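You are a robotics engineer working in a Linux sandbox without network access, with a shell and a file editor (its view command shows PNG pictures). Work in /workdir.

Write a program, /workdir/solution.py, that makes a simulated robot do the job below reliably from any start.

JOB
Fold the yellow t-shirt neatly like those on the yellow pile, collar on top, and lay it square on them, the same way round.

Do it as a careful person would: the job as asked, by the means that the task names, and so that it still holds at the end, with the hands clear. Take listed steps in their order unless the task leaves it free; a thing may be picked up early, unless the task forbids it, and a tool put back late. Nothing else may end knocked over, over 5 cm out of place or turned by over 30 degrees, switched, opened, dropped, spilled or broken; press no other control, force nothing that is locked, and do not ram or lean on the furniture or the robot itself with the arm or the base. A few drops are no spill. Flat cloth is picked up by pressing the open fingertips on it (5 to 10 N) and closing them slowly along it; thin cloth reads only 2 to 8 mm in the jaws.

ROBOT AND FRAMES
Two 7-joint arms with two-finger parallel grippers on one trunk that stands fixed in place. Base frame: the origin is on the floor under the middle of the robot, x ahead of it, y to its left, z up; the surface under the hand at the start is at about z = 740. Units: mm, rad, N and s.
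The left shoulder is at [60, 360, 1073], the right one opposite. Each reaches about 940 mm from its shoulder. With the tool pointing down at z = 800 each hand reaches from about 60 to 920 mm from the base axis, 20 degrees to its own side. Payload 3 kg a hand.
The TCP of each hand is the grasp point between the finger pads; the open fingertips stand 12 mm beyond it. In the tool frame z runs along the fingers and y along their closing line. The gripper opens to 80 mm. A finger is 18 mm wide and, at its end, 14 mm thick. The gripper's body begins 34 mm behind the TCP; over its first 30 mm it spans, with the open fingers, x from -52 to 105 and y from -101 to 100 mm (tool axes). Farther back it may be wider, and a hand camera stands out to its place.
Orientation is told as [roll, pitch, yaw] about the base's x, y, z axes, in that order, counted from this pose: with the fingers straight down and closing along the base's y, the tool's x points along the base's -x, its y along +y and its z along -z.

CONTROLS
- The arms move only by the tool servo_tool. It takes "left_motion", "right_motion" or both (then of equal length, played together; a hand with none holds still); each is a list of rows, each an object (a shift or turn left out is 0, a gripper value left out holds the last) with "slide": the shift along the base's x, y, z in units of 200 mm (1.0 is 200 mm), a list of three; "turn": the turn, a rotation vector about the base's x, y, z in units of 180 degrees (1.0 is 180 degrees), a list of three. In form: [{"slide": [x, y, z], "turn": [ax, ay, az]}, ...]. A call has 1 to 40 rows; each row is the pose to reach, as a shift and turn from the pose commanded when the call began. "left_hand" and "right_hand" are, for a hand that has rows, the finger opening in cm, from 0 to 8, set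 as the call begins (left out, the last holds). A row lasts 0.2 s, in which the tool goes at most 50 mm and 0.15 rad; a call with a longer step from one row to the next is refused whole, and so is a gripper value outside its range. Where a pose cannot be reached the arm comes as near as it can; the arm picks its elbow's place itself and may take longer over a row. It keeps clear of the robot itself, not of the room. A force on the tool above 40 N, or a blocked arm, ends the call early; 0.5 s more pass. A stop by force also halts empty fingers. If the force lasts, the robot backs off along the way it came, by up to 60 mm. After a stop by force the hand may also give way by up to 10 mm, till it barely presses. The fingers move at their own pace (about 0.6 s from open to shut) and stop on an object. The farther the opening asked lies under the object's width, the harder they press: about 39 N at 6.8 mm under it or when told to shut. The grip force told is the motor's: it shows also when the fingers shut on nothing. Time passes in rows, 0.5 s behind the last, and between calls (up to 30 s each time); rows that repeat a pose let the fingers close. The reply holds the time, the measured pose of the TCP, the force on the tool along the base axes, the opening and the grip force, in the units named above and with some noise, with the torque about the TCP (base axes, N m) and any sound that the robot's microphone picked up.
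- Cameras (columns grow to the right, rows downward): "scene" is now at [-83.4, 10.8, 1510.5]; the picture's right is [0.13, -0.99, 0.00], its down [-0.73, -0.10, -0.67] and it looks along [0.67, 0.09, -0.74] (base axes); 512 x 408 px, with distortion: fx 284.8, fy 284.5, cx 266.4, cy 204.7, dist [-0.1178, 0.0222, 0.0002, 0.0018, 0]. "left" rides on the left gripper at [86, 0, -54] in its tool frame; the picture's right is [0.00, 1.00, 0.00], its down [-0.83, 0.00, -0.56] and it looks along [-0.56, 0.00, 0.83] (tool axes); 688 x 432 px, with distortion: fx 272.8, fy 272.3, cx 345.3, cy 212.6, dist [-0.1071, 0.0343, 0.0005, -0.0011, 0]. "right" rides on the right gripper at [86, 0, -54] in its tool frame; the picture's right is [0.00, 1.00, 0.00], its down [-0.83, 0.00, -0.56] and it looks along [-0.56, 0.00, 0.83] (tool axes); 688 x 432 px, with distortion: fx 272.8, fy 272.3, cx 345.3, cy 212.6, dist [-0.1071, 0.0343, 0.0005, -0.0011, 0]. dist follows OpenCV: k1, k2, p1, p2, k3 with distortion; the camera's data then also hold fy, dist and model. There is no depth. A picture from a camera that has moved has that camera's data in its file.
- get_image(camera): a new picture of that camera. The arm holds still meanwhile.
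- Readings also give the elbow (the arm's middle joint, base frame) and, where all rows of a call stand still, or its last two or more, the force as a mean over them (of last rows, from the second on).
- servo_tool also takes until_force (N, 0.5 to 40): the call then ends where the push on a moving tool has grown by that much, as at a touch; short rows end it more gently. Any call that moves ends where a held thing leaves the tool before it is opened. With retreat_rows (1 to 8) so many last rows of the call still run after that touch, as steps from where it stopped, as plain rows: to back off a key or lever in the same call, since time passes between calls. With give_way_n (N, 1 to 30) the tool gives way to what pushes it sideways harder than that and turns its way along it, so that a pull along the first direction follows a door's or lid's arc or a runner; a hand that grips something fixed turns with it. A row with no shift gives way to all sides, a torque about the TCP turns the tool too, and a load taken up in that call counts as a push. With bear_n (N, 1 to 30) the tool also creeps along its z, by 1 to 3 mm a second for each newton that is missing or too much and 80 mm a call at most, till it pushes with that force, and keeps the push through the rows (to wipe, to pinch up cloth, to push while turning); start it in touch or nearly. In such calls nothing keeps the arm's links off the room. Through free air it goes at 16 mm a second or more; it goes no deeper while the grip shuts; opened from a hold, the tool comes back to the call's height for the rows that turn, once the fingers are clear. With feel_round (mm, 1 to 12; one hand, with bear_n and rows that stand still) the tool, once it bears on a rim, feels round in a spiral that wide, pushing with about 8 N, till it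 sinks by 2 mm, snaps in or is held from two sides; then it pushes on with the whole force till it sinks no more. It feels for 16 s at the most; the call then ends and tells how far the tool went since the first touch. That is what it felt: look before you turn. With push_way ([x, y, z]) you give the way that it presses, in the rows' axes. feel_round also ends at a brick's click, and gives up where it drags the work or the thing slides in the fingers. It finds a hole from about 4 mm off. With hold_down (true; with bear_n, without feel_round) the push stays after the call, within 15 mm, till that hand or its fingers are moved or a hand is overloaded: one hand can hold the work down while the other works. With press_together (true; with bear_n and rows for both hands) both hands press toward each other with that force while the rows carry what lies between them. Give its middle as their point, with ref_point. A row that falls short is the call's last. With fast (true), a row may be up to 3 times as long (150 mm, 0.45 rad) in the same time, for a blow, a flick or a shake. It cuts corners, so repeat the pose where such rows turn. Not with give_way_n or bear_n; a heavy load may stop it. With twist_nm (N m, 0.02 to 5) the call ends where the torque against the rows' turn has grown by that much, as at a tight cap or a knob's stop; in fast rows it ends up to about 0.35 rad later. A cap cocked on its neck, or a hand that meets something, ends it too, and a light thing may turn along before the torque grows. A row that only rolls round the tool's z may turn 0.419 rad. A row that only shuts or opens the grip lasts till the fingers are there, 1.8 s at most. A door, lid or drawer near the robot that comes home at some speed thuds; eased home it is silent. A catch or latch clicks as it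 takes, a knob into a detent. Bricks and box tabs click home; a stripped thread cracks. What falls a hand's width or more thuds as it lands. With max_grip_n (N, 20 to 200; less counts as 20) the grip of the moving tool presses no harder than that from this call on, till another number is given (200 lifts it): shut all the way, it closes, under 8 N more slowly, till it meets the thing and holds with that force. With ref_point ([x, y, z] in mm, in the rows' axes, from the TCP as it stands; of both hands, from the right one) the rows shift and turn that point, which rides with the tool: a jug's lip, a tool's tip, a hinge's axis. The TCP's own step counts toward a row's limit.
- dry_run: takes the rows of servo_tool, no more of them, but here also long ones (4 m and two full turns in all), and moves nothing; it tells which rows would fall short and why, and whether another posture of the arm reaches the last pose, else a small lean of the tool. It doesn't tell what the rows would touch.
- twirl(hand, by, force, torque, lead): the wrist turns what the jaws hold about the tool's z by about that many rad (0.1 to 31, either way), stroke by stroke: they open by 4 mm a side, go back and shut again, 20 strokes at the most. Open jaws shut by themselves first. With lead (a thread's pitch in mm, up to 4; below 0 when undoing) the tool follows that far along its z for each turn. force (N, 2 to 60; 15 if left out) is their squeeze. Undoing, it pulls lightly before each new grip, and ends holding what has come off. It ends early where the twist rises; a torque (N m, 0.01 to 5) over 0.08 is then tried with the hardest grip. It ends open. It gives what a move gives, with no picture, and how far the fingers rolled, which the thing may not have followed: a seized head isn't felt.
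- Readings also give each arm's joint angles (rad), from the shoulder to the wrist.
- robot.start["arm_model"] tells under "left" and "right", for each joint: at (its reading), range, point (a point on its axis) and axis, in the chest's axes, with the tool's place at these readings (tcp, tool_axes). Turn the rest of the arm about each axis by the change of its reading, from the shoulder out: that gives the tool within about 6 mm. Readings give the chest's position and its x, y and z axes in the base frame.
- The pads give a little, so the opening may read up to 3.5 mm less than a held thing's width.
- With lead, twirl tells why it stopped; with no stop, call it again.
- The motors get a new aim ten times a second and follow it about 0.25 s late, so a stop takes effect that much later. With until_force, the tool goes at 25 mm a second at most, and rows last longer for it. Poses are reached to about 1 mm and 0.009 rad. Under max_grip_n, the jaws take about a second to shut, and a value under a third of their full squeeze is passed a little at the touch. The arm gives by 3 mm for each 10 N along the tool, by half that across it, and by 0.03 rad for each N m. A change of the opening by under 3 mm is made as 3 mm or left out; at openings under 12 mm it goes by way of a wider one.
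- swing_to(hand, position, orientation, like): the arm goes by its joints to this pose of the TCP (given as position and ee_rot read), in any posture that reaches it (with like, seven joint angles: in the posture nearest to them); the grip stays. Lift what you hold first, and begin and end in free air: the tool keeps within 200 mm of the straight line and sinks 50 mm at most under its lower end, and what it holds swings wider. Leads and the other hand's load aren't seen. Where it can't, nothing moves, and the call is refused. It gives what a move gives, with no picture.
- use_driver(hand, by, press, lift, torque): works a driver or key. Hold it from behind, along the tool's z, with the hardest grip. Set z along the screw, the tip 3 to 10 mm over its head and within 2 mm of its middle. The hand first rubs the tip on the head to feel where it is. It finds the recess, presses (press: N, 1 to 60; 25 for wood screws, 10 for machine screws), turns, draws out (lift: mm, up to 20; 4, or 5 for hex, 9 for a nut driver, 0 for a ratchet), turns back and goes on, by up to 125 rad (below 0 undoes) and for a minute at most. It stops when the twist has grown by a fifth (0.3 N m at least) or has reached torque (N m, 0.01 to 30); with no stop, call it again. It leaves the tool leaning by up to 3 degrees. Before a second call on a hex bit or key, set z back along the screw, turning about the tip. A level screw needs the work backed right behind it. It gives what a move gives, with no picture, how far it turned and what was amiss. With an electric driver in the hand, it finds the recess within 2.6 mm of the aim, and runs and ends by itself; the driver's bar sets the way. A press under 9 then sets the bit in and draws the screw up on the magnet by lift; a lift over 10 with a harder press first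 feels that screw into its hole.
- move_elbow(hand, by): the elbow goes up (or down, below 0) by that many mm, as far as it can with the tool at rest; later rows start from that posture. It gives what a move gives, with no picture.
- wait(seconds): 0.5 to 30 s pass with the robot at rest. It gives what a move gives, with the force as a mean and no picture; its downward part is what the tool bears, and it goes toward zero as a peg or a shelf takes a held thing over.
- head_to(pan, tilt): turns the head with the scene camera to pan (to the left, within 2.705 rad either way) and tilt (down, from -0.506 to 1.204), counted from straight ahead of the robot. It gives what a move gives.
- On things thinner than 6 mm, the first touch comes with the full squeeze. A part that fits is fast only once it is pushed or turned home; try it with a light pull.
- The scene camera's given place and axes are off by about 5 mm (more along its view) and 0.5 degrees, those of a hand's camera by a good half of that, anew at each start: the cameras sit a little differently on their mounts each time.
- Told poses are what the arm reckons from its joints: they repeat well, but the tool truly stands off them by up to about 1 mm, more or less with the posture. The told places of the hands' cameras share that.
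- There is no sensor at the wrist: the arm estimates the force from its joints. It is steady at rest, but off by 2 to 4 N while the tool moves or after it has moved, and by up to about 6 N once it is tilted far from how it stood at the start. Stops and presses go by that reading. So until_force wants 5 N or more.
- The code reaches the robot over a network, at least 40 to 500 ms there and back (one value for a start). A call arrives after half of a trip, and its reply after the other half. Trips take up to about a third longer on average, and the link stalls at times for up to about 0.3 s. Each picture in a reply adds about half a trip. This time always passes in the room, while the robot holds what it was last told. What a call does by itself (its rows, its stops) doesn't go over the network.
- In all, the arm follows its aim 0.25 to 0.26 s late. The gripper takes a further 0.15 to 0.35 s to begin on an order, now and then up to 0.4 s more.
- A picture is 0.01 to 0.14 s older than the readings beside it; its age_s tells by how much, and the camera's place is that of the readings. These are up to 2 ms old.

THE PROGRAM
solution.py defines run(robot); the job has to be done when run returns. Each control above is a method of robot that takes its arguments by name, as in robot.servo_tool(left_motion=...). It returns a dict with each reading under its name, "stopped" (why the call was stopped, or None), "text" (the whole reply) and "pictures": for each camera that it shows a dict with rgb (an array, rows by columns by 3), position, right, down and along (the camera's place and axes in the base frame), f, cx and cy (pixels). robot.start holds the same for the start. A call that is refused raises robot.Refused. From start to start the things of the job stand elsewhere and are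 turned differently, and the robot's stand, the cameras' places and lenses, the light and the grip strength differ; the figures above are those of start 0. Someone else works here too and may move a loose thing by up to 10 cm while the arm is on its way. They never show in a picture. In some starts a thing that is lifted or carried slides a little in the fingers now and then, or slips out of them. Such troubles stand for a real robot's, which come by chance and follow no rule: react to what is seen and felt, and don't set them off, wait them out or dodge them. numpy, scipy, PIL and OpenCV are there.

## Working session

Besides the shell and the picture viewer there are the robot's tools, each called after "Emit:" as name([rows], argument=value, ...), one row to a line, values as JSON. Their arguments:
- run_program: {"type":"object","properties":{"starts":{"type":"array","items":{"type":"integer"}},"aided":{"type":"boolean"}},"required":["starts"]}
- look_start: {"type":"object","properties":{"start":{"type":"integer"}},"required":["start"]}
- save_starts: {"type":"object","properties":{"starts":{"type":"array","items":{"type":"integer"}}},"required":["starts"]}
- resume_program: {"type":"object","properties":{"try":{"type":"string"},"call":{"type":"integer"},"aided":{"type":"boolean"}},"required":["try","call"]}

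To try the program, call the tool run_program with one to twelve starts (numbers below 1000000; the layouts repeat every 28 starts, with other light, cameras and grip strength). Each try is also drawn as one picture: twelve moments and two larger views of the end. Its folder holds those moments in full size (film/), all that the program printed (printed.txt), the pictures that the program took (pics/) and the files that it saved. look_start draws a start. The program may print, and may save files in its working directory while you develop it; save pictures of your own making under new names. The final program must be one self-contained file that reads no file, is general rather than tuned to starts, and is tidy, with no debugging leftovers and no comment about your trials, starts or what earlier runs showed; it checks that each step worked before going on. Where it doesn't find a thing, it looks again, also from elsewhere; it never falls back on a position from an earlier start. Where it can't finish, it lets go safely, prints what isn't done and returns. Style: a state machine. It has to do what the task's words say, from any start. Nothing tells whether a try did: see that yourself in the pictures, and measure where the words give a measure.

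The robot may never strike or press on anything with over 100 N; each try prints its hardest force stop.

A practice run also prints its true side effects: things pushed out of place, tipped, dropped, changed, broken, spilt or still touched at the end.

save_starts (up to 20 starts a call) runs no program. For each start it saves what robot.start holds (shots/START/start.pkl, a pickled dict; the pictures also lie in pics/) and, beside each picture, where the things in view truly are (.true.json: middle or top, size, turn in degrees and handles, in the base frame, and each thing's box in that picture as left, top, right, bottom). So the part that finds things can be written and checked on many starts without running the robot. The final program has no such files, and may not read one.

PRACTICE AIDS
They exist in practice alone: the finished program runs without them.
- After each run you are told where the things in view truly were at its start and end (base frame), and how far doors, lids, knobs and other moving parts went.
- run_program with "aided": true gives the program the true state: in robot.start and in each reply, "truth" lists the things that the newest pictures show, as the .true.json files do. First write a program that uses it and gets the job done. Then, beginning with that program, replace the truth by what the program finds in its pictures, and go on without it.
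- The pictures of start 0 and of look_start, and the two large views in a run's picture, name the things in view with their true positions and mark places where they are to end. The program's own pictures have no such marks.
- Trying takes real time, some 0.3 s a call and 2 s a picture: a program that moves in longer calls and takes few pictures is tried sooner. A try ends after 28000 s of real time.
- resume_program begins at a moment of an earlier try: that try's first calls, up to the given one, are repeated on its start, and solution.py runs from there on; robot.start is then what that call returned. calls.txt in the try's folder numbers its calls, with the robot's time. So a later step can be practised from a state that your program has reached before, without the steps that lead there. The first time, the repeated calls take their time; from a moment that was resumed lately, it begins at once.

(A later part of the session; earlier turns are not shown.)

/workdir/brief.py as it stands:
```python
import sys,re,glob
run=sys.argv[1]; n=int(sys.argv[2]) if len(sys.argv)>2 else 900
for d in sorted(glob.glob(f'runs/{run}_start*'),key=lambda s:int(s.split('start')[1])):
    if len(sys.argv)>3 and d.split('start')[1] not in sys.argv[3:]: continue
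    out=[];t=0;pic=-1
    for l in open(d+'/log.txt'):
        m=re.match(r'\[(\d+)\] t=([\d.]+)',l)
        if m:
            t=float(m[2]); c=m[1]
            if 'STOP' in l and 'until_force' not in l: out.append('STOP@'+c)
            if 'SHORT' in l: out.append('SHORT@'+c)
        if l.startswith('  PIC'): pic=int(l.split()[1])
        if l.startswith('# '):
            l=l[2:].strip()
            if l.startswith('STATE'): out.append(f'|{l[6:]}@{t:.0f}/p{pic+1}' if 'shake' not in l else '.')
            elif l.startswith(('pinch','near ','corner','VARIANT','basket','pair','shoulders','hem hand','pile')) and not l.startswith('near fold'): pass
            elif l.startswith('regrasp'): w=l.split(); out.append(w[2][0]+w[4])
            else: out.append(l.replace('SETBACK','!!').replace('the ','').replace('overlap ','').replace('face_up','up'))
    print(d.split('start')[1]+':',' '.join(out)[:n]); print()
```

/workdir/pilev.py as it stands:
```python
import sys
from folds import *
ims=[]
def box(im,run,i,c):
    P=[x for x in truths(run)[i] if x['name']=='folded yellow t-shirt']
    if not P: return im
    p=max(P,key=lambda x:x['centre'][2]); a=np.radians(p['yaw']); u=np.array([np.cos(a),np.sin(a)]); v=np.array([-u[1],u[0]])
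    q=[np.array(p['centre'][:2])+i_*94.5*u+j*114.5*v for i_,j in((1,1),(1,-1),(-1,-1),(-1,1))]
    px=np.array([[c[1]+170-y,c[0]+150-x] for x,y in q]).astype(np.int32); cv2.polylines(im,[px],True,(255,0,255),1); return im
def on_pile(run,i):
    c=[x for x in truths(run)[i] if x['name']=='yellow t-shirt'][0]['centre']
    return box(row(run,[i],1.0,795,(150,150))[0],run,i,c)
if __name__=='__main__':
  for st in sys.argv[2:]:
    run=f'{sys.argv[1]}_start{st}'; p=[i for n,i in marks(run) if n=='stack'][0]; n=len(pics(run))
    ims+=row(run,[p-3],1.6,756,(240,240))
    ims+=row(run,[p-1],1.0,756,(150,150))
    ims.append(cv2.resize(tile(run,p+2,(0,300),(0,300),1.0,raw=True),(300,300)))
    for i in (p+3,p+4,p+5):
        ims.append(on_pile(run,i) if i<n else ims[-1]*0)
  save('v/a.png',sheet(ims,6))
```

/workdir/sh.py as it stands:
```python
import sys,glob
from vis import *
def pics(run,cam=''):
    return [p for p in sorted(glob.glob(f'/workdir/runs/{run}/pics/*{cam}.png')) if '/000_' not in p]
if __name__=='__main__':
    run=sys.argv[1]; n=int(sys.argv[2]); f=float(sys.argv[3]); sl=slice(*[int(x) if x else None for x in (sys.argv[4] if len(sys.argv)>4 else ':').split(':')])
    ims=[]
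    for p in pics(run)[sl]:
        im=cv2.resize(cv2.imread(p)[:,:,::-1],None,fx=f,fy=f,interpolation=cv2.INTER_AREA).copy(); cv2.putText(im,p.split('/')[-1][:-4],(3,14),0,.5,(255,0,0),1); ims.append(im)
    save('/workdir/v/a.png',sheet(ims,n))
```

```bash
cd /workdir && python brief.py 015 2200; cat folds.py seq.py hybrid.py; nproc
```

```text
1: |survey@0/p0 |pick_up@6/p3 . r213 . |make_room@35/p6 . l411 . r440 |find_corner@85/p14 span 202 -> 337 |inspect@126/p17 inspect 1089 up 1 Spread(496,-305 a71.5 ov0.60 top19 hem [-118.   91.] [199. 283.] cuff [-207.  321.] [205. 300.] area 80) |take_shoulders@130/p18 span 281 -> 362 |inspect@159/p19 inspect 1378 up 0 Spread(769,-39 a-178.0 ov0.90 top47 hem [-135.   23.] [144.  11.] cuff [-215.  320.] [212. 326.] area 126) |take_hem@162/p20 span 269 -> 316 |inspect@192/p21 inspect 1563 up 0 Spread(591,142 a-98.5 ov0.96 top3 hem [-140.    2.] [149.   6.] cuff [-201.  345.] [181. 338.] area 138) collar tips [[-68.0, 414.0], [40.0, 420.0]] |fold_side@200/p22 side 1 [[147.0, 0.0], [188.0, 338.0]] [50. 88.] lean left 32 lean right 32 edges [141, 142, 193, 164, 48, 72, 89, 95] |fold_side@232/p23 first fold [47. 90.] side -1 [[-128.0, 3.0], [-184.0, 346.0]] [52. 87.] lean left 35 lean right 35 edges [60, 79, 93, 94, 34, 60, 77, 85] strip Block(577,-60 a-97.5 146x421 out18 fill0.95) |fold_in_half@272/p24 lean right 0 packet Block(564,-149 a-97.1 166x212 out5 fill0.95) collar half 227 |stack@318/p26 result Block(587,-541 a26.5 167x224 out7 fill0.95) result Block(588,-541 a25.8 167x228 out9 fill0.96) result Block(588,-542 a24.9 168x227 out10 fill0.97)

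2: |survey@0/p0 |pick_up@5/p3 . r337 . |make_room@29/p6 . l430 . r458 |find_corner@70/p14 span 230 -> 340 |inspect@106/p17 inspect 1209 up 1 Spread(481,-272 a69.0 ov0.72 top22 hem [-138.   72.] [73. 98.] cuff [-207.  329.] [231. 321.] area 100) |take_shoulders@110/p18 span 283 -> 337 |inspect@135/p19 inspect 1347 up 0 Spread(772,-54 a-179.2 ov0.89 top54 hem [-142.   19.] [144.  13.] cuff [-221.  303.] [224. 314.] area 122) |take_hem@138/p20 span 274 -> 320 |inspect@168/p21 inspect 1557 up 0 Spread(650,123 a-97.0 ov0.96 top4 hem [-142.   12.] [146.   3.] cuff [-184.  347.] [169. 334.] area 136) collar tips [[-68.0, 409.0], [51.0, 417.0]] |fold_side@175/p22 side 1 [[145.0, 0.0], [170.0, 338.0]] [60. 90.] lean left 29 lean right 32 edges [143, 140, 190, 163, 59, 80, 93, 95] |fold_side@202/p23 first fold [58. 93.] side -1 [[-130.0, 12.0], [-170.0, 349.0]] [61. 88.] lean left 35 lean right 35 edges [68, 86, 94, 99, 46, 68, 80, 83] strip Block(638,-80 a-96.7 158x423 out12 fill0.95) |fold_in_half@238/p24 lean right 35 packet Block(625,-172 a-96.5 169x219 out4 fill0.96) collar half 228 |stack@279/p26 result Block(569,-663 a28.7 170x233 out1 fill0.94) result Block(569,-663 a28.8 170x234 out1 fill0.94) result Block(569,-664 a28.4 172x233 out2 fill0.94)

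4: |survey@0/p0 |pick_up@6/p3 . r273 . |make_room@33/p6 . l408 . . r437 |find_corner@88/p17 span 195 -> 299 |inspect@131/p20 inspect 1502 up 0 Spread(437,-28 a-4.1 ov0.93 top-0 hem [-137.   20.] [141.   7.] cuff [-227.  334.] [169. 353.] area 140) |take_shoulders@134/p21 span 276 -> 333 |inspect@163/p22 inspect 1280 up 1 Spread(825,-51 a-182.6 ov0.89 top50 hem [-144.   21.] [145.  28.] cuff [-223.  318.] [200. 345.] area 124) |take_hem@167/p23 span 277 -> 320 |inspect@193/p24 inspect 1565 up 1 Spread(694,71 a-100.0 ov0.97 top9 hem [-149.    3.] [135.  13.] cuff [-177.  336.] [180. 347.] area 131) |take_hem@199/p25 span 264 -> 335 |inspect@240/p26 inspect 1562 up 0 Spread(713,92 a-97.7 ov0.93 top10 hem [-148.   36.] [132.  12.] cuff [-224.  301.] [223. 305.] area 131) collar tips [[-61.0, 409.0], [38.0, 409.0]] |fold_side@246/p27 side 1 [[132.0, 9.0], [231.0, 299.0]] [50. 88.] lean left 11 lean right 32 edges [158, 144, 224, 131, 46, 72, 85, 90] |fold_side@284/p28 first fold [47. 88.] side -1 [[-145.0, 29.0], [-207.0, 311.0]] [52. 88.] lean left 35 lean right 35 edges [43, 61, 72, 75, 55, 66, 82, 88] strip Block(688,-109 a-96.4 133x396 out16 fill0.94) |fold_in_half@325/p29 lean right 0 packet Block(679,-181 a-97.5 148x216 out6 fill0.95) collar half 233 |stack@360/p31 result Block(589,-533 a-16.7 170x229 out3 fill0.92) result Block(589,-533 a-16.8 170x231 out3 fill0.92) result Block(589,-533 a-16.6 170x230 out2 fill0.92)

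5: |survey@0/p0 |pick_up@6/p3 . r209 . |make_room@38/p6 . l360 . r367 . l409 |find_corner@103/p17 span 198 -> 276 |inspect@145/p20 inspect 834 up 0 Spread(528,-290 a88.0 ov0.51 top34 hem [-149.   99.] [210. 291.] cuff [-134.  319.] [201. 365.] area 70) |take_shoulders@149/p21 span 235 -> 299 |inspect@180/p22 inspect 1235 up 0 Spread(779,-45 a-164.9 ov0.77 top17 hem [-130.  108.] [121.  48.] cuff [-139.  342.] [214. 325.] area 100) |take_hem@186/p23 span 249 -> 311 |inspect@218/p24 inspect 1504 up 0 Spread(654,125 a-103.6 ov0.94 top22 hem [-150.   -5.] [140.  34.] cuff [-189.  338.] [195. 322.] area 126) collar tips [[-65.0, 400.0], [47.0, 404.0]] |fold_side@226/p25 side 1 [[141.0, 31.0], [203.0, 318.0]] [60. 90.] lean left 29 lean right 32 edges [144, 141, 191, 135, 56, 79, 93, 99] |fold_side@258/p26 first fold [56. 95.] side -1 [[-132.0, -7.0], [-181.0, 336.0]] [62. 88.] lean left 35 lean right 35 edges [78, 92, 99, 100, 47, 75, 96, 101] strip Block(621,-70 a-104.9 169x412 out17 fill0.95) |fold_in_half@295/p27 lean right 35 packet Block(596,-151 a-105.0 182x225 out8 fill0.96) collar half 234 |stack@330/p29 result Block(573,-684 a2.2 192x229 out9 fill0.92) result Block(573,-684 a2.3 196x228 out9 fill0.92) result Block(574,-685 a2.9 198x229 out11 fill0.92)

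7: |survey@0/p0 |pick_up@5/p3 . r278 . |make_room@32/p6 . l415 . . . r450 |find_corner@101/p20 span 192 -> 262 |inspect@137/p23 inspect 1259 up 0 Spread(388,-65 a1.6 ov0.83 top19 hem [-133.   30.] [95. 25.] cuff [-149.  359.] [153. 345.] area 109) |take_shoulders@140/p24 span 284 -> 370 |inspect@162/p25 inspect 1050 up 0 Spread(359,-7 a-9.8 ov0.74 top17 hem [-154.   31.] [219. 108.] cuff [-164.  365.] [121. 393.] area 106) |take_hem@167/p26 span 371 -> 381 |inspect@194/p27 inspect 1195 up 0 Spread(545,192 a-84.2 ov0.78 top18 hem [-220.   83.] [139.  19.] cuff [-114.  402.] [169. 354.] area 113) |take_shoulders@200/p28 span 241 -> 317 |inspect@236/p29 inspect 1446 up 0 Spread(401,-22 a-1.1 ov0.96 top11 hem [-143.    9.] [154.  22.] cuff [-194.  345.] [180. 346.] area 135) |take_hem@241/p30 span 287 -> 333 |inspect@267/p31 inspect 1582 up 1 Spread(593,154 a-99.3 ov0.97 top5 hem [-154.   11.] [145.   8.] cuff [-203.  322.] [188. 336.] area 136) |take_hem@274/p32 span 273 -> 327 |inspect@313/p33 inspect 1572 up 0 Spread(581,156 a-101.6 ov0.97 top4 hem [-150.    4.] [147.   5.] cuff [-198.  331.] [175. 336.] area 133) collar tips [[-72.0, 402.0], [52.0, 414.0]] |fold_side@321/p34 side 1 [[147.0, 1.0], [183.0, 332.0]] [70. 92.] lean left 32 lean right 32 edges [147, 145, 197, 146, 71, 87, 96, 98] |fold_side@353/p35 first fold [73. 96.] side -1 [[-137.0, 6.0], [-188.0, 332.0]] [68. 90.] lean left 35 lean right 29 edges [68, 88, 103, 110, 61, 80, 88, 89] strip Block(551,-40 a-98.6 170x419 out14 fill0.97)

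9: |survey@0/p0 |pick_up@6/p3 . r273 . |make_room@30/p6 . l401 . r388 . l381 |find_corner@79/p17 SHORT@60 !! a hand fell short of its goal |recover@94/p19 STOP@62 !! a move was stopped: stopped in row 8 (left hand): force on tool passed its limit at 40 N (readings are from after stop); commanded pose is now measured one |recover@98/p19 swing refused swing refused . l405 . r372 . l338 . r453 |find_corner@166/p31 SHORT@112 !! a hand fell short of its goal |recover@181/p33 SHORT@114 !! a hand fell short of its goal |recover@185/p33 swing refused SHORT@117 !! a hand fell short of its goal

12: |survey@0/p0 |pick_up@6/p3 . r342 . |make_room@32/p6 . l439 . r453 |find_corner@72/p14 span 194 -> 254 |inspect@107/p17 inspect 880 up 0 Spread(253,132 a-28.7 ov0.47 top40 hem [-164.  269.] [196. 260.] cuff [-199.  328.] [196. 274.] area 62) |pick_corner@111/p18 . l458 . r443 . l434 |find_corner@158/p27 span 251 -> 329 |inspect@196/p30 inspect 926 up 0 Spread(511,175 a-83.5 ov0.54 top13 hem [-196.  341.] [146.  76.] cuff [-195.  415.] [128. 364.] area 77) |take_shoulders@200/p31 span 255 -> 346 |inspect@242/p32 inspect 1211 up 0 Spread(794,-58 a-176.8 ov0.77 top21 hem [-143.  107.] [141.  67.] cuff [-158.  383.] [184. 370.] area 104) |take_hem@245/p33 span 277 -> 336 |inspect@270/p34 inspect 1533 up 0 Spread(599,140 a-101.5 ov0.95 top2 hem [-144.    8.] [151.  11.] cuff [-176.  342.] [181. 345.] area 139) collar tips [[-53.0, 425.0], [43.0, 421.0]] |fold_side@276/p35 side 1 [[146.0, 8.0], [183.0, 342.0]] [60. 90.] lean left 32 lean right 32 edges [148, 148, 189, 169, 65, 81, 93, 99] |fold_side@305/p36 first fold [65. 93.] side -1 [[-134.0, 4.0], [-171.0, 348.0]] [58. 89.] lean left 35 lean right 35 edges [63, 81, 93, 100, 51, 70, 79, 85] strip Block(563,-65 a-99.7 155x430 out16 fill0.95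) |fold_in_half@346/p37 lean right 35 packet Block(544,-160 a-99.1 169x223 out6 fill0.95) collar half 230

13: |survey@0/p0 |pick_up@6/p3 . r262 . |make_room@35/p6 . l392 . r422 . l415 |find_corner@102/p17 span 266 -> 340 |inspect@141/p20 inspect 1361 up 1 Spread(484,-253 a65.2 ov0.80 top5 hem [-99.  10.] [119. 133.] cuff [-229.  311.] [219. 312.] area 113) |take_shoulders@145/p21 span 283 -> 324 |inspect@173/p22 inspect 1480 up 0 Spread(777,-34 a-177.8 ov0.94 top38 hem [-137.   15.] [127.  18.] cuff [-167.  357.] [211. 309.] area 127) |take_hem@177/p23 span 251 -> 310 |inspect@206/p24 inspect 1535 up 0 Spread(578,133 a-99.3 ov0.96 top1 hem [-132.   10.] [133.   1.] cuff [-178.  354.] [161. 349.] area 132) collar tips [[-60.0, 413.0], [51.0, 417.0]] |fold_side@214/p25 side 1 [[131.0, -1.0], [164.0, 347.0]] [70. 92.] lean left 32 lean right 32 edges [142, 151, 189, 178, 62, 85, 96, 101] |fold_side@243/p26 first fold [62. 97.] side -1 [[-127.0, 11.0], [-167.0, 359.0]] [74. 89.] lean left 35 lean right 35 edges [78, 93, 100, 102, 54, 75, 84, 89] strip Block(555,-70 a-99.2 172x424 out10 fill0.95) |fold_in_half@283/p27 lean right 47 packet Block(539,-160 a-100.4 175x234 out6 fill0.97) collar half 237 |stack@316/p29 result Block(486,-652 a12.7 207x234 out29 fill0.91) result Block(482,-650 a10.5 209x234 out26 fill0.90) result Block(484,-650 a9.6 217x233 out27 fill0.87)

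16: |survey@0/p0 |pick_up@5/p3 . r332 . |make_room@31/p6 . l419 . r435 |find_corner@76/p14 span 256 -> 338 |inspect@116/p17 inspect 1368 up 1 Spread(606,-241 a74.4 ov0.89 top39 hem [-130.    1.] [128.  59.] cuff [-205.  322.] [223. 296.] area 126) |take_shoulders@119/p18 span 274 -> 368 |inspect@154/p19 inspect 1490 up 1 Spread(885,-60 a175.5 ov0.95 top3 hem [-146.    4.] [135.  11.] cuff [-221.  320.] [205. 319.] area 142) |take_hem@157/p20 SHORT@80 span 272 -> 321 SHORT@89 |inspect@195/p21 inspect 1498 up 1 Spread(691,29 a-94.6 ov0.95 top11 hem [-141.   12.] [127.  17.] cuff [-172.  343.] [182. 361.] area 129) |take_hem@203/p22 span 248 -> 317 |inspect@242/p23 inspect 1571 up 0 Spread(693,50 a-92.6 ov0.97 top14 hem [-142.   14.] [146.  14.] cuff [-206.  316.] [181. 331.] area 129) collar tips [[-56.0, 413.0], [35.0, 403.0]] |fold_side@247/p24 side 1 [[148.0, 11.0], [190.0, 327.0]] [60. 90.] lean left 11 lean right 32 edges [141, 141, 208, 145, 45, 79, 96, 105] |fold_side@281/p25 first fold [46. 99.] side -1 [[-130.0, 16.0], [-194.0, 322.0]] [67. 85.] lean left 35 lean right 35 edges [57, 61, 66, 65, 39, 73, 96, 105] strip Block(684,-150 a-95.4 139x408 out16 fill0.96) |fold_in_half@311/p26 lean right 35 packet Block(674,-229 a-95.4 157x218 out7 fill0.96) collar half 233 |stack@352/p28 result Block(709,-672 a17.7 173x227 out4 fill0.95) result Block(708,-671 a18.5 170x233 out7 fill0.96) result Block(710,-672 a17.0 176x233 out6 fill0.94)

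18: |survey@0/p0 |pick_up@6/p3 . r335 . |make_room@40/p6 . l422 . r439 |find_corner@86/p14 span 238 -> 340 |inspect@128/p17 inspect 1033 up 1 Spread(490,-227 a69.6 ov0.75 top75 hem [-127.   15.] [70. 44.] cuff [-189.  314.] [224. 310.] area 102) |take_shoulders@132/p18 span 289 -> 369 |inspect@160/p19 inspect 1201 up 0 Spread(756,-43 a-175.2 ov0.85 top71 hem [-128.   21.] [141.  15.] cuff [-219.  312.] [221. 307.] area 115) |take_hem@163/p20 span 259 -> 320 |inspect@198/p21 inspect 1558 up 0 Spread(666,124 a-98.9 ov0.97 top11 hem [-143.   10.] [139.  14.] cuff [-184.  334.] [173. 323.] area 128) collar tips [[-61.0, 408.0], [41.0, 412.0]] |fold_side@204/p22 side 1 [[139.0, 11.0], [179.0, 320.0]] [50. 88.] lean left 23 lean right 32 edges [144, 142, 190, 145, 50, 74, 91, 97] |fold_side@238/p23 first fold [49. 92.] side -1 [[-131.0, 10.0], [-173.0, 338.0]] [51. 86.] lean left 35 lean right 35 edges [50, 69, 83, 87, 38, 66, 84, 91] strip Block(642,-77 a-98.6 142x410 out18 fill0.94) |fold_in_half@278/p24 lean right 0 packet Block(626,-160 a-99.1 160x213 out7 fill0.95) collar half 226 |stack@320/p26 result Block(544,-475 a8.4 164x225 out6 fill0.95) result Block(545,-475 a7.1 162x227 out8 fill0.96) result Block(545,-476 a5.6 167x226 out7 fill0.95)

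19: |survey@0/p0 |pick_up@5/p3 . r339 . |make_room@34/p6 . l437 . r467 |find_corner@81/p14 span 192 -> 288 |inspect@120/p17 inspect 1419 up 0 Spread(400,-30 a2.0 ov0.91 top19 hem [-76.  17.] [146.  16.] cuff [-129.  343.] [152. 353.] area 116) |take_shoulders@123/p18 span 217 -> 278 |inspect@153/p19 inspect 1494 up 1 Spread(787,-66 a172.5 ov0.95 top9 hem [-122.   38.] [133.  32.] cuff [-222.  305.] [181. 303.] area 130) |take_hem@157/p20 span 245 -> 305 |inspect@184/p21 inspect 1504 up 1 Spread(678,137 a-100.1 ov0.94 top17 hem [-142.   32.] [142.  22.] cuff [-165.  332.] [180. 333.] area 124) |take_hem@191/p22 SHORT@89 !! a hand fell short of its goal |recover@196/p22 |inspect@208/p23 inspect 1381 up 1 Spread(677,141 a-99.4 ov0.94 top14 hem [-142.   38.] [142.  25.] cuff [-162.  339.] [182. 334.] area 124) |take_shoulders@210/p24 span 266 -> 352 |inspect@245/p25 inspect 1561 up 1 Spread(781,-56 a-179.9 ov0.98 top4 hem [-140.   14.] [140.  11.] cuff [-226.  307.] [226. 307.] area 139) |take_hem@250/p26 span 270 -> 319 |inspect@279/p27 inspect 1570 up 1 Spread(661,119 a-99.8 ov0.98 top4 hem [-152.    4.] [139.   9.] cuff [-173.  338.] [184. 345.] area 133) |take_hem@286/p28 span 266 -> 333 |inspect@327/p29 inspect 1511 up 0 Spread(670,139 a-97.3 ov0.92 top10 hem [-153.   47.] [142.  30.] cuff [-214.  310.] [176. 337.] area 125) collar tips [[-44.0, 412.0], [56.0, 407.0]] |fold_side@334/p30 side 1 [[145.0, 33.0], [172.0, 341.0]] [70. 92.] lean left 32 lean right 32 edges [158, 151, 209, 129, 65, 92, 106, 111] |fold_side@365/p31 first fold [ 68. 108.] side -1 [[-140.0, 41.0], [-216.0, 301.0]] [71. 84.] lean left 35 lean right 35 edges [74, 81, 89, 90, 63, 86, 104, 108] strip Block(639,-67 a-100.6 169x384 out14 fill0.98)

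22: |survey@0/p0 |pick_up@6/p3 . r213 . |make_room@38/p6 . . . l395 . r399 . l393 |find_corner@129/p23 span 191 -> 233 |inspect@167/p26 inspect 763 up 0 Spread(763,-141 a148.3 ov0.37 top28 hem [-224.  298.] [186. 253.] cuff [-229.  306.] [147. 353.] area 49) |pick_corner@171/p27 STOP@96 !! a move was stopped: stopped in row 9 (left hand): force on tool passed its limit at 40 N (readings are from after stop); commanded pose is now measured one |recover@188/p27 . l437 . r403 . l434 |find_corner@246/p36 span 190 -> 273 |inspect@288/p39 inspect 1124 up 0 Spread(745,-154 a141.5 ov0.83 top43 hem [-69.  61.] [142.  13.] cuff [-208.  269.] [190. 258.] area 110) |take_shoulders@292/p40 span 210 -> 268 |inspect@318/p41 inspect 1511 up 0 Spread(788,-47 a-174.3 ov0.95 top22 hem [-130.   19.] [142.  11.] cuff [-172.  283.] [225. 305.] area 126) |take_hem@322/p42 span 262 -> 328 |inspect@352/p43 inspect 1551 up 0 Spread(596,137 a-101.0 ov0.96 top2 hem [-151.    7.] [143.   9.] cuff [-182.  338.] [163. 352.] area 136) collar tips [[-63.0, 412.0], [53.0, 413.0]] |fold_side@360/p44 side 1 [[145.0, 8.0], [166.0, 352.0]] [60. 90.] lean left 32 lean right 32 edges [146, 151, 198, 156, 62, 81, 93, 98]

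import sys,re
from seq import *
def marks(run):
    pic=-1;out=[]
    for l in open(f'runs/{run}/log.txt'):
        if l.startswith('  PIC'): pic=int(l.split()[1])
        if l.startswith('# STATE'): out.append((l.split()[2],pic+1))
    return out
def row(run,idx,s=1.6,z=750,size=(200,250)):
    T=truths(run); c=[x for x in T[idx[0]] if x['name']=='yellow t-shirt'][0]['centre']
    X=(c[0]-size[0],c[0]+size[0]);Y=(c[1]-size[1]+20,c[1]+size[1]+20); ims=[]
    for i in idx:
        im=tile(run,i,X,Y,s,z); t=[x for x in T[i] if x['name']=='yellow t-shirt']
        if t: cv2.putText(im,'z%.0f'%t[0]['top_z'],(3,28),0,.45,(255,255,255),1)
        ims.append(im)
    return ims
if __name__=='__main__':
    ims=[]
    for st in sys.argv[3:]:
        run=f'{sys.argv[1]}_start{st}'; p=[i for n,i in marks(run) if n=='fold_side'][0]
        ims+=row(run,[min(p+int(k),len(pics(run))-1) for k in sys.argv[2].split(',')])
    save('v/a.png',sheet(ims,len(sys.argv[2].split(','))))
import sys,json,re
from vis import *
from sh import pics
from lib0 import balance
def truths(run):
    T={}
    for l in open(f'runs/{run}/log.txt'):
        if l.startswith('  PIC'):
            w=l.split(None,3); T[int(w[1])]=json.loads(w[3])
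    return T
def tile(run,i,X=(300,900),Y=(-500,200),s=2.5,z=746,raw=False):
    ps=pics(run); cam=load(ps[i]); g=balance(cam['rgb']); k=1.0/max(np.percentile(cam['rgb'],90)/200,.5); cam['rgb']=np.clip(cam['rgb']*g*k,0,255).astype(np.uint8)
    t=[x for x in truths(run).get(i,[]) if x['name']=='yellow t-shirt']
    W,H=int((Y[1]-Y[0])/s),int((X[1]-X[0])/s)
    if raw or 'scene' in ps[i]:
        c=project(cam,t[0]['centre']) if t else np.array([256,200]); f=1.25
        M=np.array([[f,0,W/2-f*c[0]],[0,f,H/2-f*c[1]]]); im=cv2.warpAffine(cam['rgb'],M,(W,H),flags=cv2.INTER_CUBIC)
        px=lambda q:M@np.r_[project(cam,q),1]
    else:
        im=top(cam,z,X,Y,s); px=lambda q:((Y[1]-q[1])/s,(X[1]-q[0])/s)
    if t:
        for k,q in enumerate(t[0]['own_corners']+[t[0]['neck']]):
            a,b=px(q); cv2.putText(im,'0123N'[k],(int(a)-4,int(b)+4),0,.4,(255,0,0) if k<2 else (255,255,255),1)
    cv2.putText(im,f"{run.split('start')[1]} p{i}",(3,12),0,.45,(255,0,255),1)
    return im
if __name__=='__main__':
    ims=[]
    for a in sys.argv[3:]:
        st,r=a.split(':'); run=f'{sys.argv[1]}_start{st}'
        for part in r.split(','):
            lo,hi=(part.split('-')*2)[:2]
            ims+=[tile(run,i) for i in range(int(lo),min(int(hi)+1,len(pics(run))))]
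    save('v/a.png',sheet(ims,int(sys.argv[2])))
"""Dev: real (or mock) arms, imagined shirt."""
import inspect,numpy as np,shirt as S
def caller(): return [f.function for f in inspect.stack(0)]
def install(angle,face):
    W=dict(F=None,up=face)
    S.Arms.has_cloth=lambda s,h:s.now[h+'_finger_gap']<30
    real_close=S.Arms.close
    def close(s,hands,**k):
        if k: s.move({h:[(s.position(h)+[0,0,5],None)] for h in hands})
        return real_close(s,hands)
    S.Arms.close=close
    J=S.Job; real_shot=J.shot; real_lay=J.lay_out; real_pinch=J.pinch
    rect=lambda w,a,b:np.array([[-w,a],[w,a],[w,b],[-w,b]],float)
    class Fake:
        def __init__(s,job): s.job=job; s.c=caller()
        def shows_cloth(s,p,*a):
            t=s.job.arms.position(min(s.job.arms.holding)); L=440 if s.job.regrasps else 250
            return (np.linalg.norm(p[:,:2]-t[:2],axis=1)<30)&(p[:,2]>t[2]-L)
        def plan(s,z):
            j=s.job; s.red=np.zeros(S.GRID.shape[:2],bool); F=W['F']
            if 'find_corner' in s.c:
                if len(j.arms.holding)==2: W['ends']=[j.arms.position(h)[:2] for h in S.HANDS]
                l,r=W['ends']; s.cloth=S.filled([l,r,r*.6+l*.4+[230,0]])
            elif 'inspect' in s.c or 'recover' in s.c:
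                if F is None: F=S.Frame((450,-50),0)
                s.cloth=S.filled(F.world(S.OUTLINE))
                if W['up']: s.red=S.filled(F.world(rect(40,230,260)))
            elif 'fold_side' in s.c:
                o=S.OUTLINE.copy()
                if j.folded: o[:,0]=np.clip(o[:,0],-85,85)
                else: side=1 if F.u[0]<0 else -1; o[:,0]=side*np.minimum(o[:,0]*side,85)
                s.cloth=S.filled(F.world(o))
            elif 'fold_in_half' in s.c: s.cloth=S.filled(F.world(rect(85,195,410)))
            return s
    def shot(s,cam):
        c=caller()
        if any(n in c for n in('survey','make_room','return_basket','stack')) and cam!='scene': return real_shot(s,cam)
        return Fake(s)
    def pinch(s,pinches,*a,**k):
        if W['F'] is not None:
            for h,p in pinches.items(): W[h]=W['F'].local(p.point)
        return real_pinch(s,pinches,*a,**k)
    def lay(s,end,line,*a):
        r=real_lay(s,end,line,*a); drag=90 if line>135 else 180
        if 'find_corner' in caller():
            W['F']=S.Frame(end+[150,-180],angle) if angle>50 else S.Frame(end+[150,180],angle) if angle<-50 else S.Frame(end-[10,0],angle)
            if abs(angle)>50: W['F']=S.Frame(end+[205,0]-165*S.toward(angle),angle)
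        else:
            v=(W['left'][1]+W['right'][1])/2; a=drag if v>200 else drag+180
            W['F']=F=S.Frame(end-v*S.toward(a),a)
            if np.sign(F.u@S.toward(line))!=np.sign(W['left'][0]): W['up']=not W['up']
        return r
    def pick_up(s):
        s.arms.move({'left':[S.reaching('left',S.at(s.heap,960),0)]}); s.arms.close(['left']); s.regrasps=[]
        return s.shake_out
    real_t=J.tighten; J.tighten=lambda s,most:real_t(s,most-(45 if 'take_pair' in caller() else 0))
    J.shot=shot; J.lay_out=lay; J.pinch=pinch; J.pick_up=pick_up
2
```

```bash
cd /workdir && python pilev.py 015 1 2 4 16 18 && python perr.py 015 1 2 4 16 18
```

```text
1 corners [[101, 89], [-85, 98], [-68, -119], [68, -120]] neck [  3. 103.] centre [  5. -18.] top 815.0
    measured pile [-3. -5.] ('28.2', '175', '215')
    hand [  -1. -104.]  R(504,-586,813) g9.0
2 corners [[81, 80], [-76, 89], [-71, -138], [75, -143]] neck [-7. 90.] centre [  5. -39.] top 814.0
    measured pile [ -1. -10.] ('28.6', '174', '214')
    hand [   1. -111.]  R(494,-703,814) g9.0
4 corners [[-77, 80], [-59, -137], [53, -133], [65, 102]] neck [12. 90.] centre [  3. -34.] top 821.0
    measured pile [ -2. -11.] ('-17.0', '180', '216')
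    hand [  -2. -110.]  R(508,-507,816) g8.3
16 corners [[80, 101], [-74, 90], [-60, -128], [66, -126]] neck [25. 96.] centre [  8. -26.] top 823.0
    measured pile [-1. -5.] ('20.6', '177', '219')
    hand [   1. -105.]  R(625,-704,815) g10.1
18 corners [[104, 83], [-78, 78], [-62, -134], [72, -129]] neck [18. 88.] centre [  8. -33.] top 820.0
    measured pile [ -4. -13.] ('9.1', '173', '211')
    hand [  -2. -111.]  R(462,-487,814) g9.9
```

View /workdir/v/a.png

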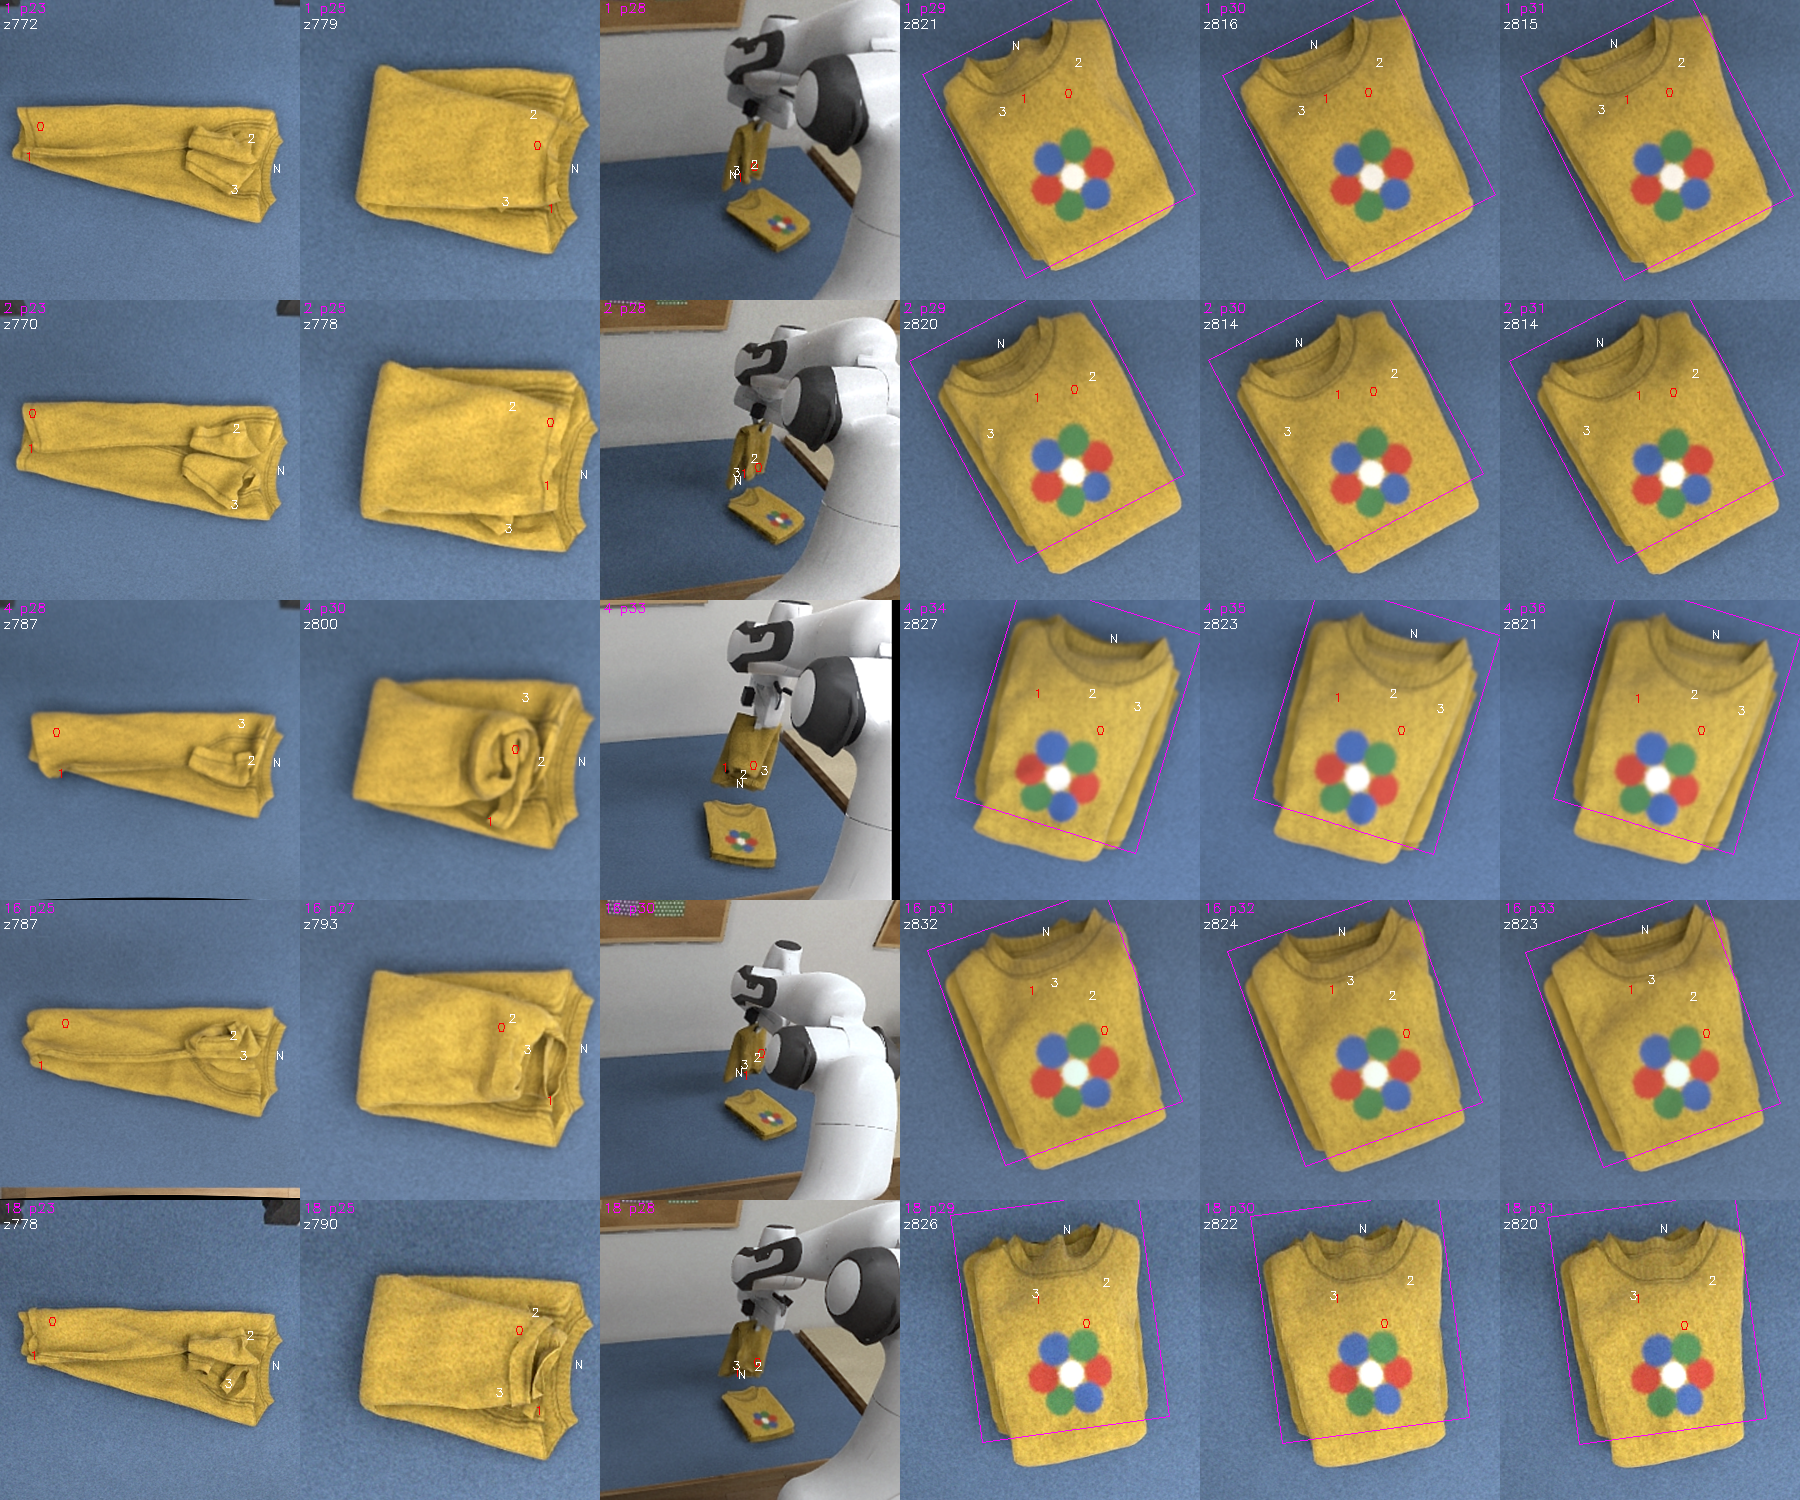

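```bash
cd /workdir && python sidecal.py 014 015; ls runs/015_start9; head -c 1500 runs/015_start9/calls.txt; python seq.py 015 5 4:25-28 19:28-31 16:22-25 5:24-26 9:17-18,31-32
```

```text
014:2    1 hem [147   3] mid 90 g5.8 -> 91 (+1) | v200 96 | cuff [182 340] yaw 0 p-2 mid 106 g3.8 -> 98 96 (-8)
014:2   -1 hem [132  26] mid 84 g4.3 -> 90 (+6) | v200 99 | cuff [166 349] yaw 0 p-2 mid 103 g4.5 -> 99 100 (-4)
014:3    1 hem [148  21] mid 90 g3.4 -> 84 (-6) | v200 98 | cuff [232 295] yaw 0 p-2 mid 106 g2.8 -> 101 99 (-5)
014:3   -1 hem [132  47] mid 85 g4.0 -> 82 (-3) | v200 100 | cuff [161 330] yaw 0 p-2 mid 102 g3.1 -> 101 97 (-1)
014:4    1 hem [150  18] mid 91 g2.6 -> 95 (+4) | v200 107 | cuff [169 338] yaw 0 p-2 mid 106 g3.2 -> 112 108 (+6)
014:4   -1 hem [121  11] mid 83 g2.7 -> 79 (-4) | v200 79 | cuff [227 308] yaw -29 p-18 mid 99 g2.4 -> 82 80 (-17)
014:5    1 hem [146  -7] mid 91 g2.5 -> 96 (+5) | v200 98 | cuff [183 338] yaw 0 p-2 mid 106 g2.8 -> 96 96 (-10)
014:5   -1 hem [132   5] mid 83 g3.2 -> 87 (+4) | v200 98 | cuff [166 358] yaw 0 p-2 mid 104 g3.0 -> 101 101 (-3)
014:7    1 hem [145  -4] mid 91 g6.2 -> 89 (-2) | v200 97 | cuff [189 326] yaw 0 p-2 mid 106 g3.8 -> 97 95 (-9)
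014:7   -1 hem [126  26] mid 84 g2.1 -> 91 (+7) | v200 103 | cuff [170 350] yaw 0 p-2 mid 103 g3.8 -> 101 99 (-2)
014:7    1 hem [129  23] mid 91 g3.6 -> 96 (+5) | v200 110 | cuff [146 354] yaw 0 p-2 mid 105 g3.9 -> 117 118 (+12)
014:12   1 hem [142   7] mid 91 g4.9 -> 91 (+0) | v200 95 | cuff [183 342] yaw 0 p-2 mid 105 g3.1 -> 95 96 (-10)
014:12  -1 hem [138  12] mid 84 g2.6 -> 84 (-0) | v200 92 | cuff [180 348] yaw 0 p-2 mid 105 g3.1 -> 96 98 (-9)
014:13   1 hem [142  -3] mid 91 g3.5 -> 85 (-6) | v200 91 | cuff [224 312] yaw 0 p-2 mid 105 g2.5 -> 93 94 (-12)
014:13  -1 hem [130   5] mid 87 g2.7 -> 95 (+8) | v200 102 | cuff [229 311] yaw 0 p-2 mid 106 g2.5 -> 105 102 (-1)
014:18   1 hem [142   4] mid 90 g3.2 -> 92 (+2) | v200 95 | cuff [182 340] yaw 0 p-2 mid 106 g3.6 -> 95 94 (-11)
014:18  -1 hem [128  24] mid 83 g8.0 -> 70 (-13) | v200 86 | cuff [170 341] yaw 0 p-2 mid 105 g5.5 -> 90 92 (-15)
014:22   1 hem [150   9] mid 91 g3.1 -> 90 (-1) | v200 100 | cuff [167 342] yaw 0 p-2 mid 106 g3.4 -> 98 94 (-8)
014:22  -1 hem [131   8] mid 84 g2.7 -> 87 (+3) | v200 91 | cuff [168 338] yaw 0 p-2 mid 103 g3.9 -> 89 93 (-14)
015:1    1 hem [145   1] mid 50 g2.5 -> 48 (-2) | v200 72 | cuff [187 337] yaw 0 p-2 mid 100 g3.7 -> 89 95 (-11)
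015:1   -1 hem [128   4] mid 52 g3.2 -> 60 (+8) | v200 79 | cuff [185 346] yaw 0 p-2 mid 100 g3.7 -> 93 94 (-7)
015:2    1 hem [144   1] mid 60 g3.0 -> 59 (-1) | v200 80 | cuff [169 338] yaw 0 p-2 mid 101 g3.0 -> 93 95 (-8)
015:2   -1 hem [131  13] mid 62 g3.0 -> 68 (+6) | v200 86 | cuff [171 348] yaw 0 p-2 mid 100 g3.7 -> 94 99 (-6)
015:4    1 hem [130   9] mid 51 g3.4 -> 46 (-5) | v200 72 | cuff [231 298] yaw 0 p-2 mid 96 g2.6 -> 85 90 (-11)
015:4   -1 hem [147  31] mid 57 g1.9 -> 43 (-14) | v200 61 | cuff [210 309] yaw -59 p18 mid 98 g3.2 -> 72 75 (-26)
015:5    1 hem [140  31] mid 64 g3.2 -> 56 (-8) | v200 79 | cuff [202 318] yaw 0 p-2 mid 99 g3.5 -> 93 99 (-6)
015:5   -1 hem [133  -7] mid 61 g2.3 -> 78 (+17) | v200 92 | cuff [182 335] yaw 0 p-2 mid 99 g2.3 -> 99 100 (+0)
015:7    1 hem [146   1] mid 71 g2.4 -> 71 (+0) | v200 87 | cuff [182 330] yaw 0 p-2 mid 103 g3.7 -> 96 98 (-7)
015:7   -1 hem [138   6] mid 68 g3.0 -> 68 (-0) | v200 88 | cuff [189 331] yaw 0 p-2 mid 101 g3.9 -> 103 110 (+2)
015:12   1 hem [145   8] mid 60 g2.3 -> 65 (+5) | v200 81 | cuff [182 340] yaw 0 p-2 mid 102 g3.6 -> 93 99 (-9)
015:12  -1 hem [135   3] mid 58 g4.7 -> 63 (+5) | v200 81 | cuff [172 347] yaw 0 p-2 mid 101 g2.9 -> 93 100 (-8)
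015:13   1 hem [131  -1] mid 70 g4.0 -> 62 (-8) | v200 85 | cuff [162 346] yaw 0 p-2 mid 103 g3.2 -> 96 101 (-7)
015:13  -1 hem [127  11] mid 73 g3.1 -> 78 (+5) | v200 93 | cuff [169 360] yaw 0 p-2 mid 102 g2.5 -> 100 102 (-2)
015:16   1 hem [147  11] mid 62 g6.3 -> 45 (-17) | v200 79 | cuff [189 327] yaw 0 p-2 mid 101 g3.8 -> 96 105 (-5)
015:16  -1 hem [132  19] mid 68 g3.8 -> 57 (-11) | v200 61 | cuff [196 321] yaw -44 p-18 mid 95 g2.4 -> 66 65 (-29)
015:18   1 hem [138  11] mid 53 g3.4 -> 50 (-3) | v200 74 | cuff [178 319] yaw 0 p-2 mid 97 g6.1 -> 91 97 (-6)
015:18  -1 hem [132  10] mid 52 g4.4 -> 50 (-2) | v200 69 | cuff [173 338] yaw 0 p-2 mid 97 g4.2 -> 83 87 (-14)
015:19   1 hem [144  33] mid 73 g3.6 -> 65 (-8) | v200 92 | cuff [171 339] yaw 0 p-2 mid 103 g6.2 -> 106 111 (+3)
015:19  -1 hem [141  43] mid 73 g7.7 -> 74 (+1) | v200 81 | cuff [218 298] yaw 0 p-18 mid 93 g3.6 -> 89 90 (-4)
015:22   1 hem [144   8] mid 61 g3.4 -> 62 (+1) | v200 81 | cuff [165 351] yaw 0 p-2 mid 103 g6.0 -> 93 98 (-10)
calls.txt
film
film.png
log.txt
pics
printed.txt
solution.py
1 2.5 s servo_tool
2 2.5 s get_image
3 5.5 s servo_tool
4 5.6 s get_image
5 5.9 s get_image
6 8.6 s servo_tool
7 11.7 s servo_tool
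8 13.9 s servo_tool
9 15.2 s head_to
10 19.0 s servo_tool
11 19.1 s get_image
12 20.1 s servo_tool
13 20.2 s get_image
14 20.4 s get_image
15 22.3 s servo_tool
16 24.9 s servo_tool
17 26.4 s servo_tool
18 28.4 s servo_tool
19 30.2 s servo_tool
20 34.0 s servo_tool
21 34.1 s get_image
22 36.5 s servo_tool
23 38.0 s servo_tool
24 40.8 s servo_tool
25 43.6 s servo_tool
26 45.4 s servo_tool
27 45.5 s get_image
28 49.7 s servo_tool
29 49.8 s get_image
30 50.8 s servo_tool
31 50.9 s get_image
32 51.1 s get_image
33 53.2 s servo_tool
34 56.2 s servo_tool
35 58.4 s servo_tool
36 60.3 s servo_tool
37 62.1 s servo_tool
38 62.2 s get_image
39 63.3 s servo_tool
40 63.4 s get_image
41 63.5 s get_image
42 65.2 s servo_tool
43 67.2 s servo_tool
44 69.2 s servo_tool
45 71.5 s servo_tool
46 73.3 s servo_tool
47 73.4 s get_image
48 74.5 s servo_tool
49 74.6 s get_image
50 74.8 s get_image
51 76.8 s servo_tool
52 79.4 s servo_tool
53 82.8 s servo_tool
54 86.0 s servo_tool
55 87.3 s head_to
56 87.4 s get_image
57 90.0 s servo_tool
58 92.0 s servo_tool
59 92.0 s get_image
60 93.6 s servo_tool
61 94.4 s servo_tool
62 98.5 s servo_tool
63 99.4 s servo_tool
64 100.8 s move_elbow
65 102.4 s servo_tool
66 104.3 s swing_to
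67 105.6 s head_to
68 111.5 s swing_to
69 115.0 s servo_tool
70 115.1 s get_image
71 116.9 s servo_tool
72 117.0 s get_image
73 117.2 s get_image
74 119.
```

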